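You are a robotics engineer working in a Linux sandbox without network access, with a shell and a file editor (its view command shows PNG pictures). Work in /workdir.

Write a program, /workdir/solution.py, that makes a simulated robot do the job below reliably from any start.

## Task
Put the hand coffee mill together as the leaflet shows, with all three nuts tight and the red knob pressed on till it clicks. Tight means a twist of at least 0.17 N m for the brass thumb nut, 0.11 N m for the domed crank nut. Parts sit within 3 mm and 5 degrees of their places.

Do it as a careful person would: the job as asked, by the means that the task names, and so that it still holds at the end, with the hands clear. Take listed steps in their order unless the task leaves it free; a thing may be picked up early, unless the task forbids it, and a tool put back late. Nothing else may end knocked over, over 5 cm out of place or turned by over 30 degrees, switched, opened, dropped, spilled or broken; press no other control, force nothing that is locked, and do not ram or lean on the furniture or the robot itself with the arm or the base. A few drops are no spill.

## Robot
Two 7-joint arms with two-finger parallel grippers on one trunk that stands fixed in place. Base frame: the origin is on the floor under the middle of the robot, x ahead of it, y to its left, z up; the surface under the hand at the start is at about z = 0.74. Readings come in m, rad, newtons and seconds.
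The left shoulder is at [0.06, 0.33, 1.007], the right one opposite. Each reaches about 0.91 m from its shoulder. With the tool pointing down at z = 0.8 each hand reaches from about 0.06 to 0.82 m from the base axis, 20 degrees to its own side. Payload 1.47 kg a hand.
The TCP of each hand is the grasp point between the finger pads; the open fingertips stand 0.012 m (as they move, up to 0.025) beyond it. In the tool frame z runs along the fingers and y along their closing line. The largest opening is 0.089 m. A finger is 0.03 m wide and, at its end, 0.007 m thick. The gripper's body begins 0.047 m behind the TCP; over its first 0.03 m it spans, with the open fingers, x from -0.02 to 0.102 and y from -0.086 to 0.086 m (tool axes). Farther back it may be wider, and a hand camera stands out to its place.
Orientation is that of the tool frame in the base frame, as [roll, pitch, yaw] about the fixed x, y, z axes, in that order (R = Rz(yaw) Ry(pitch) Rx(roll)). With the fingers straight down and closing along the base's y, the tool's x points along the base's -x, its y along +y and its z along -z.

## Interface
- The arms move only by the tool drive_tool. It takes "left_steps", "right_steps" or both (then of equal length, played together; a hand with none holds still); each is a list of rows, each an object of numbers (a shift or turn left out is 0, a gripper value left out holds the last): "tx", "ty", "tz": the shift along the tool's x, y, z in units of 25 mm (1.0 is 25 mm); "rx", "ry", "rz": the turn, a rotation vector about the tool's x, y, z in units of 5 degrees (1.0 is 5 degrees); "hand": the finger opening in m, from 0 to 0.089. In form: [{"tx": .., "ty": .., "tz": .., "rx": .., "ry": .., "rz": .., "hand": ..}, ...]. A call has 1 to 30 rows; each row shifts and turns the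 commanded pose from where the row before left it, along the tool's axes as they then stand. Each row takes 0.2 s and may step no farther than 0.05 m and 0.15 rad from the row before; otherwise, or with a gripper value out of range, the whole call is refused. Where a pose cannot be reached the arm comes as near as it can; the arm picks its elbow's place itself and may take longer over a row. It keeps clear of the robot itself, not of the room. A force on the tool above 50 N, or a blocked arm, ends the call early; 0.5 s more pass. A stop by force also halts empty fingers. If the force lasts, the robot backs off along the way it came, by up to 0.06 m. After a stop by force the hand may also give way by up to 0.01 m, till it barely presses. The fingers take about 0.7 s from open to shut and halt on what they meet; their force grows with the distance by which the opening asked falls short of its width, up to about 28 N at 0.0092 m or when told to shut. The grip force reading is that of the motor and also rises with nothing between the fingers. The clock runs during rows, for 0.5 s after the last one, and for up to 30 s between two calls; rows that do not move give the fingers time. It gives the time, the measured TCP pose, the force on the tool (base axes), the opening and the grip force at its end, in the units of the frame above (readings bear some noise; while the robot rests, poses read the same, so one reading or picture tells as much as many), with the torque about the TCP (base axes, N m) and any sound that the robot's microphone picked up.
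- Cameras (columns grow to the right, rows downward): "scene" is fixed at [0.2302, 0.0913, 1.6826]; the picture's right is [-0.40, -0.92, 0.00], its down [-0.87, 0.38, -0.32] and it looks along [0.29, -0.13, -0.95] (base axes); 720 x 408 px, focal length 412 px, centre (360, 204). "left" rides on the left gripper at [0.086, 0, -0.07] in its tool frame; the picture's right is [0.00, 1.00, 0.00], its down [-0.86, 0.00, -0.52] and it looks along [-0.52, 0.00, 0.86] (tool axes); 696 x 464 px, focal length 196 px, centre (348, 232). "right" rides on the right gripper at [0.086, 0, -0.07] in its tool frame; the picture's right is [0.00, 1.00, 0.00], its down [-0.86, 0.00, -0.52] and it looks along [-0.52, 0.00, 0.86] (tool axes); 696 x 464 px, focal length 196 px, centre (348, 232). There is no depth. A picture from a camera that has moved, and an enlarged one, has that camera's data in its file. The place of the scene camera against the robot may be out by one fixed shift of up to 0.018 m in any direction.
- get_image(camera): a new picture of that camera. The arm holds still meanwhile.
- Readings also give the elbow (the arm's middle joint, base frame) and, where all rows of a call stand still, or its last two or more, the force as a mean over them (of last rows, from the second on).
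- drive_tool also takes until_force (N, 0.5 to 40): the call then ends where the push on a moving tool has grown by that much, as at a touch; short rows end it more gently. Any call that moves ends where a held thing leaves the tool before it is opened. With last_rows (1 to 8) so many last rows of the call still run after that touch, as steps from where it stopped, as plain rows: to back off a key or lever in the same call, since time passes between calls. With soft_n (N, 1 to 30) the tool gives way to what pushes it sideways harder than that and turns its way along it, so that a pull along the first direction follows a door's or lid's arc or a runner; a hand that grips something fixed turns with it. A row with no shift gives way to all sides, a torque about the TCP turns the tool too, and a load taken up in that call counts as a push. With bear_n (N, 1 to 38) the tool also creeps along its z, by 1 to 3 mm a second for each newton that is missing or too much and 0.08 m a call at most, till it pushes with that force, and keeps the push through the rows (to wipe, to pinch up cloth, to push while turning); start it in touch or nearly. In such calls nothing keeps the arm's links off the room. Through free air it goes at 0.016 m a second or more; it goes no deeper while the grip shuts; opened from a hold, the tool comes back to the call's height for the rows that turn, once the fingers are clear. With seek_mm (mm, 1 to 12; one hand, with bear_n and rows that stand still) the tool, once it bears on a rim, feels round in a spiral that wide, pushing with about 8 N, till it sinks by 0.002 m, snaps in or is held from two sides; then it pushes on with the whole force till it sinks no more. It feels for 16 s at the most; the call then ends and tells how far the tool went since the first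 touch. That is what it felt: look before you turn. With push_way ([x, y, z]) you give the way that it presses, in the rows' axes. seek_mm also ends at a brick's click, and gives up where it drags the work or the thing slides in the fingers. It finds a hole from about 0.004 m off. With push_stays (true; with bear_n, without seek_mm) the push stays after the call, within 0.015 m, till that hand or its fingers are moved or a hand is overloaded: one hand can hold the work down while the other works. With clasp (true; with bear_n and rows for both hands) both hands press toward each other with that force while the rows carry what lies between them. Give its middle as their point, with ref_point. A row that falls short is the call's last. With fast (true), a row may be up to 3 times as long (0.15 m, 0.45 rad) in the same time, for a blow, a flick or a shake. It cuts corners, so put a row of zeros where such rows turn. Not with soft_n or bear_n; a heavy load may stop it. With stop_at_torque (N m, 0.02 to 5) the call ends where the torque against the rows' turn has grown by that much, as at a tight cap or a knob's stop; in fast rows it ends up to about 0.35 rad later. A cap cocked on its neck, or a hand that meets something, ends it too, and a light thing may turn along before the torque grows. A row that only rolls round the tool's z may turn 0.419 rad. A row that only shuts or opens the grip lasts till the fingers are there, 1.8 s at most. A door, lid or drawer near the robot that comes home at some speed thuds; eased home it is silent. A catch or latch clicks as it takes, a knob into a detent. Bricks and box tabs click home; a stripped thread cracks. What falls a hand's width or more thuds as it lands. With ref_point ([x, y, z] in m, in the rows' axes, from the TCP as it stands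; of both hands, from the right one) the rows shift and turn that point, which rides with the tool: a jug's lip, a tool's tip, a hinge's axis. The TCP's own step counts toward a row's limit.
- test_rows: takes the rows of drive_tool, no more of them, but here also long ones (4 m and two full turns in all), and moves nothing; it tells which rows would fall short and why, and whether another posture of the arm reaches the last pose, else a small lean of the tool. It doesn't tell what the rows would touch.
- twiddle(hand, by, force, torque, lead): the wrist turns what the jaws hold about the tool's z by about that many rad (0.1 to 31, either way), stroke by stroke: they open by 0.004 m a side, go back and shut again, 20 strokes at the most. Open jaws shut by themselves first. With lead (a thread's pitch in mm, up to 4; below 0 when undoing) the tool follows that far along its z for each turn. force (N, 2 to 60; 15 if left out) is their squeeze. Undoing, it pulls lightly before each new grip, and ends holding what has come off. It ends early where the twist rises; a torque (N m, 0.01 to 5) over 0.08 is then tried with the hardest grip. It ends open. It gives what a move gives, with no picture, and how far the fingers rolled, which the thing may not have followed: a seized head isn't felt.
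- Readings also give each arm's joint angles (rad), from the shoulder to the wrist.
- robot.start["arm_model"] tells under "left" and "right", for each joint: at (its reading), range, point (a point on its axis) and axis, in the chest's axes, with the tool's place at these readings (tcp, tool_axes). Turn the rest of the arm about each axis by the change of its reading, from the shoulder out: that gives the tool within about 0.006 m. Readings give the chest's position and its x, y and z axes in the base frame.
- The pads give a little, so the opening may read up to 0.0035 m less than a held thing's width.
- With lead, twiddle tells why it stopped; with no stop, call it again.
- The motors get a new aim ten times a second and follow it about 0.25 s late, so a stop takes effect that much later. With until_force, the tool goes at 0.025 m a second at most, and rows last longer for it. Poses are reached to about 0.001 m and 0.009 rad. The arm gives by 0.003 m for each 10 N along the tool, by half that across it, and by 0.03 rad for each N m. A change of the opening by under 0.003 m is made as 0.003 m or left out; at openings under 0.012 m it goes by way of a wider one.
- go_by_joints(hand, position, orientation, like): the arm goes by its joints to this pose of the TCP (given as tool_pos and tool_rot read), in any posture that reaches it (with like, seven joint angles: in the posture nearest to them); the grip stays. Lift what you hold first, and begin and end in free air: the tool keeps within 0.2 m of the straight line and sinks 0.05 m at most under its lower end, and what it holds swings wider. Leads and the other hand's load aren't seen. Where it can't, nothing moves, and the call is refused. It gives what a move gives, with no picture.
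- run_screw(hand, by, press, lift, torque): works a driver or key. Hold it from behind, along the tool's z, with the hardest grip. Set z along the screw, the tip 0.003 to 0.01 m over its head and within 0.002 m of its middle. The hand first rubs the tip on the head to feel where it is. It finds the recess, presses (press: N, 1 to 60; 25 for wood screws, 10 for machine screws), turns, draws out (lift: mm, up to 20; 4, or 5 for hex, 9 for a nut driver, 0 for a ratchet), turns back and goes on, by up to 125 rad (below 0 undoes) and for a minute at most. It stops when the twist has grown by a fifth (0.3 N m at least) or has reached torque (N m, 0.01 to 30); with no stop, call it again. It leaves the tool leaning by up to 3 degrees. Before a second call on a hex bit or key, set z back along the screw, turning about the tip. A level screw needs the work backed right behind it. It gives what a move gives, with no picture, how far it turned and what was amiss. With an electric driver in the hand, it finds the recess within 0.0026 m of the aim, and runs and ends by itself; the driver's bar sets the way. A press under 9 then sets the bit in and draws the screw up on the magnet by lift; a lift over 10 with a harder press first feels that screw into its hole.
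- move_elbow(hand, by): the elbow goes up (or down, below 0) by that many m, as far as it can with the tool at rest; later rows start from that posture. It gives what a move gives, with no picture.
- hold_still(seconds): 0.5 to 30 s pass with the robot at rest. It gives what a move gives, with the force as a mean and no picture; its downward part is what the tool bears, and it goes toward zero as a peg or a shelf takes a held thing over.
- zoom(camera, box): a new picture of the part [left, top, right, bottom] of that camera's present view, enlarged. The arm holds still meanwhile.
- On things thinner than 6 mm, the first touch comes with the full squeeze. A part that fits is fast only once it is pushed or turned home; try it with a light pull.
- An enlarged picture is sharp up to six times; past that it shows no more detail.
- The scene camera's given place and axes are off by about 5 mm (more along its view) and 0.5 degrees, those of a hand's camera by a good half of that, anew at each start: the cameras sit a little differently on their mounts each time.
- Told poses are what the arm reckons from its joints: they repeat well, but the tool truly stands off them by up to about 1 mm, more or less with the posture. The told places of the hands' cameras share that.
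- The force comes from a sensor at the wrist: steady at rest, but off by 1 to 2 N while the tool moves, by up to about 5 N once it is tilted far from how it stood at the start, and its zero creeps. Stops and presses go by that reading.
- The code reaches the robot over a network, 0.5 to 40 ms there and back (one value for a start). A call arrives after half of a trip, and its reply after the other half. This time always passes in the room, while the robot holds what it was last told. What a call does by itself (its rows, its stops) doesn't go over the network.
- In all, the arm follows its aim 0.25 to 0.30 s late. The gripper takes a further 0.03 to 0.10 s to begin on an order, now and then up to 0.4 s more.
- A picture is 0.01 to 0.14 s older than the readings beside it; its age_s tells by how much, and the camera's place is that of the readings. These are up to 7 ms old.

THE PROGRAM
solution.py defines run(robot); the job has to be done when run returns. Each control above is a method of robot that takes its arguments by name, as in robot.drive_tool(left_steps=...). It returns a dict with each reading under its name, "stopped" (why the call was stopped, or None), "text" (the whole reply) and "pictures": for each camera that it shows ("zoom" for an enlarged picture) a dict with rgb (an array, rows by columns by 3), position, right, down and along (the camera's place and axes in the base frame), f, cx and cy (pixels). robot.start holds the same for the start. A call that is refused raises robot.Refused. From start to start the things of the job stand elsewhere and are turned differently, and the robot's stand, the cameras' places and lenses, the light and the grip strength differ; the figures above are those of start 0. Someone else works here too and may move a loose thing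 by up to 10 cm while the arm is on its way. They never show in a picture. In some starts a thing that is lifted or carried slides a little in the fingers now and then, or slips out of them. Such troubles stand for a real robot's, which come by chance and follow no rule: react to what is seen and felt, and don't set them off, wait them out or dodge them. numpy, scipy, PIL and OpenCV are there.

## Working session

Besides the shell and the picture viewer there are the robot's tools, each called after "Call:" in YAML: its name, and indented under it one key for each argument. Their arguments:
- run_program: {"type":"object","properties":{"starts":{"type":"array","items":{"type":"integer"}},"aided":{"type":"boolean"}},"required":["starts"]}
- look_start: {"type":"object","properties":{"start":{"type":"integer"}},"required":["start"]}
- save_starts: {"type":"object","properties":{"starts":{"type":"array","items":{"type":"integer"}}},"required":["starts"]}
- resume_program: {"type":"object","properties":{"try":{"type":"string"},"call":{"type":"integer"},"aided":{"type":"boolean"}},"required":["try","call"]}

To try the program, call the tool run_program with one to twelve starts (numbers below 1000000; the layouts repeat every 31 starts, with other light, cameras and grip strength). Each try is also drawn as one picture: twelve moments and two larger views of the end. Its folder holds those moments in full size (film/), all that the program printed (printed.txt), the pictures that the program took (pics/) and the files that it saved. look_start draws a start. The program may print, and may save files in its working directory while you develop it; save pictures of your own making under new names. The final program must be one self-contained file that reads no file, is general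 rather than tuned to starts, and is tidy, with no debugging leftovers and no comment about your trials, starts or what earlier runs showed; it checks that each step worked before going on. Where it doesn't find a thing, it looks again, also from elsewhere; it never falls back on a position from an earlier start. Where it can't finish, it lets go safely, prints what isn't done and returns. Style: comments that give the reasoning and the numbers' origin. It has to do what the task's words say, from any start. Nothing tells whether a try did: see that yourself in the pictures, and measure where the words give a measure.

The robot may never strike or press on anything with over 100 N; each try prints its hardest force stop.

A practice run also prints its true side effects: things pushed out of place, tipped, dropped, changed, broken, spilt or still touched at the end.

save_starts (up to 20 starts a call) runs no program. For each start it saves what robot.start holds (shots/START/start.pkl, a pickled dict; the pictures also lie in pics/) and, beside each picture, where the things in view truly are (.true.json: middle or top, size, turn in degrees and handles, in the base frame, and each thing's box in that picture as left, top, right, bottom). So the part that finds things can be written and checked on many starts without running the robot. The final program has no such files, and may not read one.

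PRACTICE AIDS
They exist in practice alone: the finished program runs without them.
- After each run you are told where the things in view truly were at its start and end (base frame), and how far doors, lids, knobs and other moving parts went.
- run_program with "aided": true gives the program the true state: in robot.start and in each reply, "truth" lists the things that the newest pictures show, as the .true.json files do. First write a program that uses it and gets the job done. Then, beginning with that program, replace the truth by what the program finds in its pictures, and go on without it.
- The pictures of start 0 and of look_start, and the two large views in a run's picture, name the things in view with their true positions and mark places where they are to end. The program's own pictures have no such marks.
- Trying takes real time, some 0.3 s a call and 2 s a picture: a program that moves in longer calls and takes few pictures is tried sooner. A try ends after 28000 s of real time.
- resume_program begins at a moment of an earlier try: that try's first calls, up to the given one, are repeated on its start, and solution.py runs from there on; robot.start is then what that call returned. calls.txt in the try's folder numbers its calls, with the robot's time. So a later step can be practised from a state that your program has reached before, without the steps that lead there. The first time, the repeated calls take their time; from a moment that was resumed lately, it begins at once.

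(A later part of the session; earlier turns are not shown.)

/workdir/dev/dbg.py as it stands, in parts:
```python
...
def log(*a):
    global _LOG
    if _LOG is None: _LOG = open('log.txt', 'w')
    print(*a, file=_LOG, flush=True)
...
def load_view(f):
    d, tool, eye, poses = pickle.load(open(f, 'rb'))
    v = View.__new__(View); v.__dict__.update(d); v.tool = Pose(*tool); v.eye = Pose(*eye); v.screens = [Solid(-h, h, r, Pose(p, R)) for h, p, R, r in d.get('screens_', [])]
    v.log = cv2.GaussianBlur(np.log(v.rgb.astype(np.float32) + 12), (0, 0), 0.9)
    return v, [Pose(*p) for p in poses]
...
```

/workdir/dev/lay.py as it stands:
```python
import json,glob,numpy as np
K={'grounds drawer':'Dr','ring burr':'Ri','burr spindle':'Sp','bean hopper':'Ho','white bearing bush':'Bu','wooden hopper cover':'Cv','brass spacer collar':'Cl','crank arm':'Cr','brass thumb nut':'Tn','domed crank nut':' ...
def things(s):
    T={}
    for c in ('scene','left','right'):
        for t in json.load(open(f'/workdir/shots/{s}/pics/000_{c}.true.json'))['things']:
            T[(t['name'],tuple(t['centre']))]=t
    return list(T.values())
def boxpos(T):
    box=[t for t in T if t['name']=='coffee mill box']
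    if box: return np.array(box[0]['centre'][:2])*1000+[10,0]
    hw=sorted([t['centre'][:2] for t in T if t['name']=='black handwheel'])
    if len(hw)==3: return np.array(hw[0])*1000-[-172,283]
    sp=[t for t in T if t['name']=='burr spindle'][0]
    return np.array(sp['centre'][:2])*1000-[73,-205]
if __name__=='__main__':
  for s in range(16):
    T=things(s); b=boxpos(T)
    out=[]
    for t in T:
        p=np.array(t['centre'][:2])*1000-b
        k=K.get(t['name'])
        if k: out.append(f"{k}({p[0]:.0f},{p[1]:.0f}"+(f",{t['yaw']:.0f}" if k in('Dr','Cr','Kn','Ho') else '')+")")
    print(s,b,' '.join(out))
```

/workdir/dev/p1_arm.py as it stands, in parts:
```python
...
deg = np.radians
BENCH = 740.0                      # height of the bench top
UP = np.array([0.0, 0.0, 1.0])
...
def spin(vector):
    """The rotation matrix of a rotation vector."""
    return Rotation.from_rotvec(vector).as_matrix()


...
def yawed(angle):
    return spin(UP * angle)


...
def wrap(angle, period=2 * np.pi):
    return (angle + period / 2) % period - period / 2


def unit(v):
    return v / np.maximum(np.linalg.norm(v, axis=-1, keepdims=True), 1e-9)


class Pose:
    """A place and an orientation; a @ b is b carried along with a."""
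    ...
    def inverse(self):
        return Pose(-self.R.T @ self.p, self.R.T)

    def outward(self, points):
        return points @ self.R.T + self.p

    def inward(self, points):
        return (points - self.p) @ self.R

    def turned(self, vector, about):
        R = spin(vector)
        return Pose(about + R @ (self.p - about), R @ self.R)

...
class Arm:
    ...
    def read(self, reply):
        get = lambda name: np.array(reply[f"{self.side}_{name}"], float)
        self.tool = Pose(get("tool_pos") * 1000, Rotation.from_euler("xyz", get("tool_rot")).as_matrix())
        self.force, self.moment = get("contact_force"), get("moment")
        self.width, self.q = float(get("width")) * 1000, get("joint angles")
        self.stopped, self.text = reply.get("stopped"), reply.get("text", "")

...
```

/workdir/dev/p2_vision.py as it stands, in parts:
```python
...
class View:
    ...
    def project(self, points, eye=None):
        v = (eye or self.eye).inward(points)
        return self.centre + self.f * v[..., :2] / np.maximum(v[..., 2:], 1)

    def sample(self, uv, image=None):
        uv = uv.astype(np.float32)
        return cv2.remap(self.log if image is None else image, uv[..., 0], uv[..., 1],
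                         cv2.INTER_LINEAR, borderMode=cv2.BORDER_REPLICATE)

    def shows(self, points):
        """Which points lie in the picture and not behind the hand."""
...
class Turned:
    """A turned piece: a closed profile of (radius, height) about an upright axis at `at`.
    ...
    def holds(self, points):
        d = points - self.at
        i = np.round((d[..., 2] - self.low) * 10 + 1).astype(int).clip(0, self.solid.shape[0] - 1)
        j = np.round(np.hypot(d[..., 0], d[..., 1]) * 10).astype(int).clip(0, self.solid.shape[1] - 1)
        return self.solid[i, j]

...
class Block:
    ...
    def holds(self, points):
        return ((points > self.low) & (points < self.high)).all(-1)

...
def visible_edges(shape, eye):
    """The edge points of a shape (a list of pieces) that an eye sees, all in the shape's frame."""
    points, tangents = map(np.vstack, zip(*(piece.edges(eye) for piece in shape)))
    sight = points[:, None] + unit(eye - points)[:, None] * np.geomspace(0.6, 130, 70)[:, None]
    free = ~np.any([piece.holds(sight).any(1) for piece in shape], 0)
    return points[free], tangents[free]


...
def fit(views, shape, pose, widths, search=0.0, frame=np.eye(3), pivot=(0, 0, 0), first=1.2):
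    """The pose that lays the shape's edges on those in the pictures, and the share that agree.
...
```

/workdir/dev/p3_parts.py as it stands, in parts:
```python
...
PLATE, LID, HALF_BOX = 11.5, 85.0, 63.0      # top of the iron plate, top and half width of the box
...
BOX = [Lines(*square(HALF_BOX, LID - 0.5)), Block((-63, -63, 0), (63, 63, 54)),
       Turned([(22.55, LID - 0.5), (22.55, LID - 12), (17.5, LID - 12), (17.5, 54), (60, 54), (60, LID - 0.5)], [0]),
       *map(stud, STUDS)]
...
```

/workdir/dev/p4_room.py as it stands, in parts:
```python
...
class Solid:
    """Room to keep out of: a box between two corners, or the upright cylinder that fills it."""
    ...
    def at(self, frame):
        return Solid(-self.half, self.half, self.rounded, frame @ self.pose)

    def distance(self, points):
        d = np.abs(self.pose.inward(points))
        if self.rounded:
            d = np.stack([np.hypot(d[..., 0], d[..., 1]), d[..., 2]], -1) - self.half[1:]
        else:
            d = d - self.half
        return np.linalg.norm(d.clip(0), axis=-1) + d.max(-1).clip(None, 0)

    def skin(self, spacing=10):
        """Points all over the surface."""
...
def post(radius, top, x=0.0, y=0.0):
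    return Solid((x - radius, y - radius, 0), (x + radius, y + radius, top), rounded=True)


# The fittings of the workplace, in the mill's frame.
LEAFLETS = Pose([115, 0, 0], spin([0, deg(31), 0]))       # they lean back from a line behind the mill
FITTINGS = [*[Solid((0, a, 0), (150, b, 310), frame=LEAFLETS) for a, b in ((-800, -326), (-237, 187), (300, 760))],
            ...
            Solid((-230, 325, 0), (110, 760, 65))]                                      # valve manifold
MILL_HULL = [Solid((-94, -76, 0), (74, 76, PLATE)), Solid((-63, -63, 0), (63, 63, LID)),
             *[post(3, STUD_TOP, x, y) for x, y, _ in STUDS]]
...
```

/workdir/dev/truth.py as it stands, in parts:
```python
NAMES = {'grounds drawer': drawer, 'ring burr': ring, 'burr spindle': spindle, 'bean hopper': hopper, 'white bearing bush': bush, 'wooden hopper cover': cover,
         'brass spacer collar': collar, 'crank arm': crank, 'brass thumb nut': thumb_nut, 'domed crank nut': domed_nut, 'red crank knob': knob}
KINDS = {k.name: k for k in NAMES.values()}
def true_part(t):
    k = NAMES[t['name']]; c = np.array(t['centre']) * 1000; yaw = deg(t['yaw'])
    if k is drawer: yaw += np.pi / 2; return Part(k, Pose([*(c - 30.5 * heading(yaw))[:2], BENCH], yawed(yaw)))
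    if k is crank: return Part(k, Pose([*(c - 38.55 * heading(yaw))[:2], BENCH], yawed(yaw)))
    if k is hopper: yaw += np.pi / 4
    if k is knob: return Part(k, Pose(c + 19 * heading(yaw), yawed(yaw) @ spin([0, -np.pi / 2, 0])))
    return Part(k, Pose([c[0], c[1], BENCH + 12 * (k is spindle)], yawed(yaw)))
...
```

```bash
cd /workdir; grep -l twidd runs/*/log.txt runs/*/calls.txt; grep -h twidd runs/*/log.txt | cut -c1-480; awk '/^def run/{f=1} f' runs/027_start0/solution.py | cut -c1-200
```

```text
def run(robot):
    job = restore(X, robot, '/workdir/runs/026_start0/state_395.pkl')
    arm = job.busy
    seat = job.at(169).p + [0, -.5, 0]
    hold = domed_nut.hold(0, deg(30))
    P = lambda b: Pose(seat + 4 * UP, yawed(b)) @ hold
    b = deg(-35)
    arm.move(P(b) + 40 * UP); arm.grip(30); arm.move(P(b), step=4, until_force=4)
    job.seat, job.b = seat, b
    save(job, 'roll')
    f, l = heading(b), heading(b + np.pi / 2)
    s = 4.5
    cyc = [(3, 1), (-5, 1), (-13, 1), (-13, 0), (-13, -1), (-5, -1), (3, -1), (11, -1), (11, 0), (11, 1)]
    arm.move(P(b) + 11 * f); arm.move(P(b) + 11 * f + s * l)
    for k in range(3):
        arm.drive([P(b) + a * f + s * c * l for a, c in cyc]); log(tr(job, 'domed'), tr(job, 'crank arm'))
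    arm.move(P(b))
    for k in range(1):
        arm.drive([P(b - deg(c)) for c in range(0, 41, 8)], hand=0, stop_at_torque=0.18); log(tr(job, 'domed'), tr(job, 'crank arm'))
        arm.grip(32); arm.move(P(b))
    save(job, 'rolled')
```

```bash
cd /workdir/dev; python3 - <<'EOF'
s=open('p4_room.py').read()
a=s.index("LEAFLETS = "); b=s.index("MILL_HULL")
s=s[:a]+'''LEAFLETS = Pose([122, 0, 0], spin([0, deg(31), 0]))       # they lean back from a line behind the mill
FITTINGS = [*[Solid((0, a, 0), (170, b, 310), frame=LEAFLETS) for a, b in ((-800, -319), (-197, 226), (312, 760))],
            post(76, 24, -135, -360),                                                   # tower stand
            *[post(8, 235, x, y) for x, y in ((-77, -360), (-163, -311), (-163, -410))],    # and its rods
            post(36, 14, 17, -367), *[post(24, 14, x, y) for x, y in ((66, -367), (-7, -326), (-7, -408))],
            Solid((-400, -800, 0), (110, -450, 180)),                                   # its loose parts
            *[post(23, 13, x, 284) for x in (-171, -95, -19)], post(28, 10, 65, 279),   # valve handwheels, seal
            Solid((-230, 330, 0), (110, 760, 65))]                                      # valve manifold
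'''+s[b:]
open('p4_room.py','w').write(s)
EOF
cat > t2.py <<'EOF'
from off import *
from scipy.optimize import least_squares
def camera_from_parallax(views, mill):
    camera = views[0].tool.inverse() @ views[0].eye
    seen = []
    for view in views:
        pose, support = fit([view], BOX, mill, [5, 5, 5, 0, 0, 0.03], search=9, pivot=LID * UP, first=2.5)
        seen.append(view.eye.inward(pose.outward(LID * UP))); sups.append(support)
    tips = np.array([0, 0, 15.0])
    mount = lambda x: camera.turned(camera.R @ [x[0], x[1], 0], tips) + x[2] * unit(camera.p - tips)
    def errors(x):
        return np.concatenate([((view.tool @ mount(x)).outward(p) - [x[3], x[4], BENCH + LID]) * [1, 1, 0.5] for view, p in zip(views, seen)])
    r = least_squares(errors, [0, 0, 0, *mill.p[:2]])
    return mount(r.x), r.x, r.fun
CT=pickle.load(open('/workdir/dev/camtruth.pkl','rb'))
out={}
for s in range(31,39):
    d=f'/workdir/runs/037_start{s}/'
    T,mill,cams=pickle.load(open(d+'truth.pkl','rb'))
    fs=sorted(glob.glob(d+'ov/*par.pkl'))
    for side,F in (('right',fs[:4]),('left',fs[4:])):
        sups=[]
        cam,x,f=camera_from_parallax([load_view(f)[0] for f in F],Pose(mill))
        print(s,side,x[:2]*1000,x[2:3],x[3:]-mill[:2],'res',np.abs(f.reshape(-1,3)).max(0),'z',f[2::3]*2,'sup',np.array(sups))
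        out[s,side]=(cam.p,cam.R,x[3:])
pickle.dump(out,open('/workdir/dev/cams37.pkl','wb'))
EOF
time python3 t2.py
```

```text
31 right [-7.59 -0.55] [3.28] [0.61 0.18] res [0.07 0.17 0.25] z [ 0.36  0.03  0.11 -0.49] sup [0.71 0.73 0.71 0.69]
31 left [-7.05  5.34] [3.73] [-0.72 -0.9 ] res [0.29 0.09 0.21] z [ 0.42  0.05 -0.14 -0.33] sup [0.75 0.8  0.82 0.72]
32 right [-8.68  2.66] [3.63] [ 0.46 -0.25] res [0.1  0.22 0.31] z [ 0.41  0.11  0.11 -0.62] sup [0.68 0.73 0.64 0.73]
32 left [-10.07   0.97] [2.8] [0.41 0.25] res [0.08 0.41 0.2 ] z [ 0.39  0.23 -0.26 -0.37] sup [0.67 0.81 0.73 0.72]
33 right [-17.78   0.78] [1.77] [-0.12  0.34] res [0.23 0.37 0.51] z [ 0.77  0.13  0.14 -1.02] sup [0.68 0.64 0.64 0.61]
33 left [-14.94  -2.55] [2.38] [0.7  0.54] res [0.54 0.59 0.14] z [-0.2   0.29  0.05 -0.13] sup [0.68 0.64 0.75 0.66]
34 right [3.89 4.81] [2.43] [-0.04 -0.68] res [0.3  0.56 0.76] z [-0.38  1.51  0.06 -1.2 ] sup [0.83 0.44 0.72 0.78]
34 left [-0.7  -1.62] [3.45] [-0.17  0.85] res [0.14 0.74 0.29] z [-0.3   0.58 -0.42 -0.05] sup [0.74 0.45 0.84 0.69]
35 right [-7.11  1.49] [3.28] [ 0.47 -0.14] res [0.33 0.39 0.39] z [ 0.08  0.45  0.24 -0.78] sup [0.67 0.77 0.69 0.78]
35 left [-8.65 -0.08] [3.56] [ 0.03 -0.06] res [0.24 0.15 0.2 ] z [ 0.11  0.23  0.05 -0.4 ] sup [0.67 0.78 0.74 0.75]
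36 right [-10.27  -1.08] [2.81] [0.5  0.04] res [0.26 0.27 0.26] z [ 0.14  0.51 -0.15 -0.51] sup [0.7  0.72 0.69 0.66]
36 left [-3.68 -0.85] [2.82] [-0.39  0.16] res [0.14 0.08 0.18] z [ 0.06  0.2   0.09 -0.35] sup [0.76 0.84 0.83 0.75]
37 right [-7.68  1.36] [3.82] [ 0.33 -0.32] res [0.13 0.3  0.26] z [ 0.09  0.31  0.09 -0.52] sup [0.81 0.77 0.76 0.68]
37 left [-10.67   1.32] [3.43] [0.68 1.  ] res [0.19 0.12 0.07] z [ 0.15 -0.07 -0.01 -0.06] sup [0.72 0.78 0.76 0.74]
38 right [-11.37   1.47] [2.82] [0.27 0.05] res [0.16 0.51 0.37] z [ 0.74 -0.09 -0.15 -0.66] sup [0.67 0.74 0.69 0.64]
38 left [-6.6   2.51] [2.97] [-0.02 -0.26] res [0.27 0.46 0.13] z [-0.27  0.13 -0.04 -0.13] sup [0.75 0.82 0.78 0.71]
real	0m13.499s
user	0m11.381s
sys	0m2.439s
```

```bash
cd /workdir/dev; cat > t3.py <<'EOF'
from off import *
import functools
CAMS=pickle.load(open('/workdir/dev/cams37.pkl','rb'))
def edge_field(image, blur, floor):
    smooth = cv2.GaussianBlur(image, (0, 0), blur)
    gx, gy = cv2.Sobel(smooth, -1, 1, 0, scale=1/8), cv2.Sobel(smooth, -1, 0, 1, scale=1/8)
    mean = np.full((1, 3), 1 / 3, np.float32)
    a, b = cv2.transform(gx * gx - gy * gy, mean), cv2.transform(2 * gx * gy, mean)
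    size = cv2.magnitude(a, b) + floor ** 2
    return a / size, b / size

class Chart:
    def __init__(self, view, pitch):
        self.view, self.pitch, self.fields = view, pitch, {}
        h, w = view.rgb.shape[:2]
        rays = np.c_[(np.array([[0, 0], [w, 0], [0, h], [w, h]]) - view.centre) / view.f, np.ones(4)] @ view.eye.R.T
        corners = view.eye.p + rays * (BENCH - view.eye.p[2]) / np.minimum(rays[:, 2:], -0.5)
        self.low = corners.min(0)[:2]; self.size = ((corners.max(0)[:2] - self.low) / pitch).astype(int)
    def field(self, z):
        if z not in self.fields:
            v = self.view
            K = np.array([[v.f, 0, v.centre[0]], [0, v.f, v.centre[1]], [0, 0, 1]])
            H = K @ v.eye.R.T @ np.array([[self.pitch, 0, 0], [0, self.pitch, 0], [*self.low, z] - v.eye.p]).T
            flat = cv2.warpPerspective(v.log, H, tuple(self.size), flags=cv2.INTER_LINEAR | cv2.WARP_INVERSE_MAP, borderMode=cv2.BORDER_REPLICATE)
            self.fields[z] = edge_field(flat, 0.7, FLOOR)
        return self.fields[z]
    def places(self, shape, stance, folds, allowed, count=3):
        points, tangents = visible_edges(shape, stance.inward(stance.p + 400 * UP))
        points, tangents = stance.outward(points), tangents @ stance.R.T
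        keep = np.flatnonzero(np.abs(tangents[:, 2]) < 0.7); keep = keep[::len(keep) // 80 + 1]
        points, tangents = points[keep], tangents[keep]
        middle = (points.max(0) + points.min(0)) / 2 * [1, 1, 0]; points = points - middle
        radius = np.hypot(*points[:, :2].T).max() / self.pitch
        m = int(radius) + 2; w, h = self.size
        yaws = [0] if folds > 6 else np.arange(0, 2 * np.pi / folds, 1.6 / radius)
        best = np.full((h - 2 * m, w - 2 * m), -1, np.float32); turn = np.zeros_like(best)
        for yaw in yaws:
            cells = np.round((points @ yawed(yaw).T)[:, :2] / self.pitch).astype(int) + m
            angles = 2 * (np.arctan2(tangents[:, 1], tangents[:, 0]) + yaw) + np.pi
            score = np.zeros_like(best)
            for (i, j), z, angle in zip(cells, points[:, 2], angles):
                for channel, weight in zip(self.field(3 * round(z / 3)), (np.cos(angle), np.sin(angle))):
                    cv2.scaleAdd(channel[j:j + h - 2 * m, i:i + w - 2 * m], weight / len(points), score, score)
            turn[score > best] = yaw; best = np.maximum(best, score)
        peaks = np.argwhere((best == cv2.dilate(best, np.ones((7, 7)))) & (best > 0.12))
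        out = []
        for j, i in sorted(peaks, key=lambda k: -best[tuple(k)]):
            p = np.r_[self.low + (np.array([i, j]) + m) * self.pitch, 0]
            if allowed(p):
                out.append((best[j, i], Pose(p, yawed(turn[j, i])) @ (stance - middle)))
                if len(out) == count: break
        return out
FLOOR=0.05
REST=[Turned([(0,-12),(30,-12),(30,0),(22,0),(22,14),(15,14),(15,0),(0,0)],[2,4,5])]
def stance(k):
    if k is knob: return Pose([0,0,BENCH+14],spin([0,-np.pi/2,0]))
    return Pose([0,0,BENCH+12*(k is spindle)])
def get(s):
    d=f'/workdir/runs/037_start{s}/'
    T,mill,cams=pickle.load(open(d+'truth.pkl','rb'))
    T=list({(t['name'],tuple(t['centre'])):t for t in T if t['name'] in NAMES}.values())
    V=[]
    for f in sorted(glob.glob(d+'ov/*survey.pkl')):
        v=load_view(f)[0]; side='right' if len(V)<2 else 'left'; v.eye=v.tool@Pose(*CAMS[s,side][:2]); V.append(v)
    return V,[true_part(t) for t in T],Pose(mill)
if __name__=='__main__':
  R=[]
  for s in range(31,39):
    V,P,mill=get(s); t0=time.time()
    solids=[x.at(mill) for x in FITTINGS+MILL_HULL]
    def allowed(p):
        p=p+[0,0,BENCH+5]; r=mill.inward(p)
        return -430<r[0]<230 and -330<r[1]<320 and min(x.distance(p) for x in solids)>6
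    for iv,v in enumerate(V):
        C={p:Chart(v,p) for p in (1.1,2.0)}
        for k in KINDS.values():
            shape=k.shape+(REST if k is spindle else [])
            for sc,pose in C[2.0 if k.radius>45 and k is not spindle else 1.1].places(shape,stance(k),1 if k is knob else k.folds,allowed):
                p2,sup=fit([v],shape,pose,[3,3,0,0,0,.1*(k.folds<=2 or k is knob)],first=2.5,pivot=k.skin.mean(0))
                c=p2.outward(k.skin.mean(0))
                near=min(P,key=lambda q:np.linalg.norm((q.pose.outward(q.kind.skin.mean(0))-c)[:2])); d=np.linalg.norm((near.pose.outward(near.kind.skin.mean(0))-c)[:2])
                dy=wrap(p2.yaw-near.pose.yaw,2*np.pi/k.folds) if k is not knob else np.arccos(np.clip(p2.R[:,2]@near.pose.R[:,2],-1,1))
                R.append((s,iv,k.name,sc,sup,near.kind.name if d<25 else '-',d,np.degrees(dy),p2.p,p2.R))
    print(s,time.time()-t0)
  pickle.dump(R,open('/tmp/R.pkl','wb'))
EOF
cat > t4.py <<'EOF'
import pickle,numpy as np
R=pickle.load(open('/tmp/R.pkl','rb'))
for k in sorted({r[2] for r in R}):
    good=[r for r in R if r[2]==k and r[5]==k and r[6]<5 and abs(r[7])<10]; bad=[r for r in R if r[2]==k and not(r[5]==k and r[6]<5 and abs(r[7])<10)]
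    print(k,'| true',' '.join(f"{max([(r[3],r[4]) for r in good if r[0]==s] or [(0,0)])[0]:.2f}/{max([(r[3],r[4]) for r in good if r[0]==s] or [(0,0)])[1]:.2f}" for s in sorted({r[0] for r in R})))
    print('      false',' '.join(f"{r[3]:.2f}/{r[4]:.2f}({r[5][:5]},{r[0]})" for r in sorted(bad,key=lambda r:-r[3]-r[4])[:7]))
EOF
python3 t3.py; python3 t4.py
```

```text
31 12.297927379608154
32 13.678539991378784
33 13.825592994689941
34 13.68168830871582
35 14.74370551109314
36 14.722642183303833
37 12.227521896362305
38 12.108559370040894
bush | true 0.86/0.69 0.81/0.70 0.90/0.83 0.86/0.94 0.88/0.94 0.86/0.92 0.87/0.78 0.82/0.88
      false 0.66/0.87(-,36) 0.83/0.60(cover,37) 0.70/0.70(cover,36) 0.77/0.56(domed,34) 0.67/0.65(-,35) 0.71/0.61(thumb,33) 0.64/0.67(cover,31)
collar | true 0.77/0.66 0.75/0.62 0.83/0.82 0.88/0.75 0.77/0.64 0.71/0.53 0.72/0.56 0.75/0.70
      false 0.65/0.44(bush,37) 0.65/0.44(hoppe,36) 0.64/0.45(hoppe,33) 0.64/0.42(hoppe,32) 0.63/0.41(hoppe,37) 0.60/0.44(hoppe,34) 0.65/0.39(hoppe,31)
cover | true 0.73/0.90 0.72/0.92 0.70/0.89 0.73/0.90 0.70/0.95 0.74/0.94 0.75/0.85 0.66/0.89
      false 0.75/0.55(hoppe,33) 0.74/0.55(hoppe,34) 0.74/0.53(hoppe,37) 0.75/0.51(hoppe,38) 0.75/0.48(hoppe,35) 0.71/0.51(hoppe,36) 0.74/0.46(hoppe,31)
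crank | true 0.74/0.73 0.69/0.54 0.58/0.39 0.00/0.00 0.68/0.72 0.63/0.76 0.53/0.73 0.64/0.50
      false 0.46/0.53(-,36) 0.49/0.46(-,35) 0.55/0.38(crank,34) 0.46/0.47(-,35) 0.44/0.49(-,35) 0.55/0.33(crank,37) 0.45/0.43(-,37)
domed nut | true 0.00/0.00 0.67/0.79 0.85/0.72 0.83/0.74 0.61/0.66 0.58/0.54 0.66/0.62 0.75/0.64
      false 0.78/0.78(bush,35) 0.73/0.80(bush,35) 0.70/0.83(bush,34) 0.85/0.68(bush,33) 0.73/0.78(bush,36) 0.71/0.79(bush,36) 0.82/0.67(bush,34)
drawer | true 0.75/0.61 0.76/0.55 0.70/0.59 0.78/0.60 0.76/0.67 0.81/0.73 0.79/0.65 0.72/0.59
      false 0.75/0.61(-,37) 0.69/0.61(-,31) 0.48/0.73(drawe,31) 0.40/0.72(drawe,38) 0.46/0.57(drawe,31) 0.38/0.58(drawe,38) 0.47/0.47(-,37)
hopper | true 0.79/0.78 0.76/0.80 0.78/0.89 0.78/0.85 0.78/0.85 0.75/0.73 0.79/0.87 0.78/0.88
      false 0.56/0.41(cover,36) 0.56/0.37(cover,34) 0.54/0.38(cover,32) 0.57/0.34(cover,37) 0.53/0.36(cover,33) 0.53/0.36(cover,31) 0.52/0.32(cover,38)
knob | true 0.70/0.37 0.60/0.43 0.69/0.68 0.70/0.61 0.65/0.58 0.68/0.57 0.57/0.52 0.59/0.56
      false 0.50/0.48(hoppe,32) 0.58/0.38(hoppe,33) 0.56/0.40(hoppe,35) 0.58/0.37(hoppe,32) 0.35/0.59(-,34) 0.35/0.58(-,36) 0.54/0.38(hoppe,37)
ring burr | true 0.36/0.62 0.52/0.77 0.61/0.79 0.66/0.90 0.66/0.72 0.42/0.74 0.79/0.81 0.56/0.73
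      false 0.55/0.37(colla,34) 0.48/0.42(hoppe,36) 0.50/0.37(ring ,38) 0.43/0.42(hoppe,31) 0.44/0.40(ring ,31) 0.44/0.36(spind,33) 0.39/0.41(hoppe,35)
spindle | true 0.38/0.47 0.37/0.42 0.39/0.55 0.39/0.59 0.41/0.49 0.37/0.50 0.41/0.54 0.40/0.39
      false 0.46/0.32(ring ,37) 0.40/0.36(colla,34) 0.41/0.35(hoppe,34) 0.42/0.34(hoppe,37) 0.38/0.38(hoppe,36) 0.37/0.39(hoppe,37) 0.40/0.34(colla,31)
thumb nut | true 0.86/0.58 0.85/0.61 0.86/0.63 0.87/0.65 0.84/0.50 0.90/0.74 0.87/0.74 0.88/0.66
      false 0.78/0.84(bush,34) 0.84/0.72(bush,33) 0.82/0.73(bush,31) 0.83/0.70(bush,37) 0.76/0.72(bush,35) 0.72/0.75(bush,35) 0.73/0.71(bush,36)
```

```bash
cd /workdir/dev; cat > t5.py <<'EOF'
from t3 import *
rng=np.random.default_rng(0)
def inside(shape,k):
    P=rng.uniform(k.skin.min(0),k.skin.max(0),(4000,3)); P=P[np.any([p.holds(P) for p in shape],0)]; return P[:300]
def col(v,P):
    P=P[v.shows(P)]
    if len(P)<100: return None
    c=v.sample(v.project(P)[None])[0]; return np.median(np.c_[c[:,0]-c[:,1],c[:,1]-c[:,2],c.mean(1)],0)
D={}
for s in range(31,39):
    V,P,mill=get(s); fs=sorted(glob.glob(f'/workdir/runs/037_start{s}/ov/*par.pkl'))
    g=np.mgrid[-55:56:6,-55:56:6,85:86].reshape(3,-1).T; g=g[np.hypot(g[:,0],g[:,1])>28]
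    ref=[col(load_view(fs[i])[0],mill.outward(g)) for i in (0,4)]
    print(s,ref,[np.median(v.log.reshape(-1,3),0)@np.array([[1,-1,0],[0,1,-1],[1/3]*3]).T for v in V[1::2]])
    for i,v in enumerate(V):
        for p in P:
            c=col(v,p.pose.outward(inside(p.kind.shape,p.kind)))
            if c is not None: D.setdefault(p.kind.name,[]).append(np.r_[c-ref[i//2],c])
        for nm,q in (('mat',[-150,0,0]),('wood',[-350,0,0])):
            c=col(v,mill.outward(np.mgrid[-30:31:6,-100:100:10,0:1].reshape(3,-1).T+q))
            if c is not None: D.setdefault(nm,[]).append(np.r_[c-ref[i//2],c])
for k,a in D.items():
    a=np.array(a); print(f'{k:10s}',len(a),'rel',a[:,:3].mean(0),a[:,:3].min(0),a[:,:3].max(0),'abs',a[:,3:].min(0),a[:,3:].max(0))
EOF
python3 t5.py
```

```text
31 [array([0.46, 0.55, 3.99], dtype=float32), array([0.49, 0.55, 4.14], dtype=float32)] [array([0.1 , 0.25, 4.81]), array([0.15, 0.22, 4.62])]
32 [array([0.48, 0.53, 4.12], dtype=float32), array([0.46, 0.48, 4.21], dtype=float32)] [array([0.11, 0.29, 4.83]), array([0.11, 0.2 , 4.69])]
33 [array([0.46, 0.44, 4.18], dtype=float32), array([0.45, 0.44, 4.27], dtype=float32)] [array([0.13, 0.24, 4.95]), array([0.14, 0.19, 4.84])]
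34 [array([0.43, 0.44, 4.22], dtype=float32), array([0.47, 0.48, 4.32], dtype=float32)] [array([0.1 , 0.24, 4.81]), array([0.15, 0.23, 4.79])]
35 [array([0.48, 0.53, 4.2 ], dtype=float32), array([0.46, 0.52, 4.48], dtype=float32)] [array([0.13, 0.29, 4.98]), array([0.11, 0.24, 4.89])]
36 [array([0.47, 0.52, 3.98], dtype=float32), array([0.47, 0.53, 4.1 ], dtype=float32)] [array([0.12, 0.26, 4.71]), array([0.16, 0.22, 4.7 ])]
37 [array([0.44, 0.51, 3.87], dtype=float32), array([0.46, 0.51, 4.11], dtype=float32)] [array([0.12, 0.28, 4.66]), array([0.14, 0.22, 4.61])]
38 [array([0.41, 0.44, 4.08], dtype=float32), array([0.38, 0.39, 4.29], dtype=float32)] [array([0.08, 0.26, 4.79]), array([0.07, 0.16, 4.83])]
spindle    8 rel [-0.26 -0.2   0.31] [-0.28 -0.27  0.13] [-0.23 -0.15  0.42] abs [0.18 0.26 4.21] [0.23 0.33 4.62]
hopper     10 rel [-0.7  -0.83  0.08] [-0.76 -0.92 -0.07] [-0.66 -0.75  0.22] abs [-0.29 -0.37  4.01] [-0.2  -0.28  4.38]
knob       12 rel [ 0.72 -0.3  -0.07] [ 0.61 -0.37 -0.3 ] [ 0.83 -0.26  0.12] abs [1.01 0.17 3.78] [1.31 0.24 4.26]
mat        31 rel [-0.41 -0.24  0.7 ] [-0.44 -0.32  0.47] [-0.38 -0.19  0.96] abs [-0.01  0.2   4.68] [0.08 0.29 5.16]
ring burr  17 rel [-0.33 -0.26  0.37] [-0.42 -0.34 -0.03] [-0.21 -0.2   0.95] abs [-0.01  0.11  4.12] [0.27 0.3  4.92]
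bush       14 rel [-0.32 -0.32  0.86] [-0.34 -0.38  0.62] [-0.27 -0.25  1.08] abs [0.11 0.13 4.72] [0.17 0.22 5.28]
crank      19 rel [-0.31 -0.35 -0.25] [-0.33 -0.42 -0.9 ] [-0.27 -0.3   0.09] abs [0.07 0.07 3.24] [0.22 0.2  4.22]
thumb nut  31 rel [-0.07  0.6   0.02] [-0.14  0.51 -0.56] [-0.02  0.68  0.35] abs [0.3  0.99 3.84] [0.42 1.2  4.53]
domed nut  17 rel [-0.08  0.63  0.02] [-0.16  0.34 -0.27] [-0.04  0.7   0.36] abs [0.29 0.77 3.8 ] [0.44 1.22 4.45]
wood       16 rel [-0.23 -0.23  0.87] [-0.27 -0.3   0.61] [-0.21 -0.18  1.12] abs [0.17 0.22 4.85] [0.25 0.29 5.23]
drawer     20 rel [-0.01  0.04 -0.05] [-0.06 -0.05 -0.41] [0.07 0.16 0.25] abs [0.35 0.41 3.81] [0.52 0.6  4.46]
cover      8 rel [-0.01  0.01  0.01] [-0.03 -0.02 -0.19] [0.01 0.04 0.22] abs [0.38 0.41 3.99] [0.48 0.55 4.43]
collar     12 rel [-0.07  0.6   0.04] [-0.09  0.55 -0.29] [-0.02  0.69  0.44] abs [0.33 0.99 3.88] [0.43 1.16 4.62]
```

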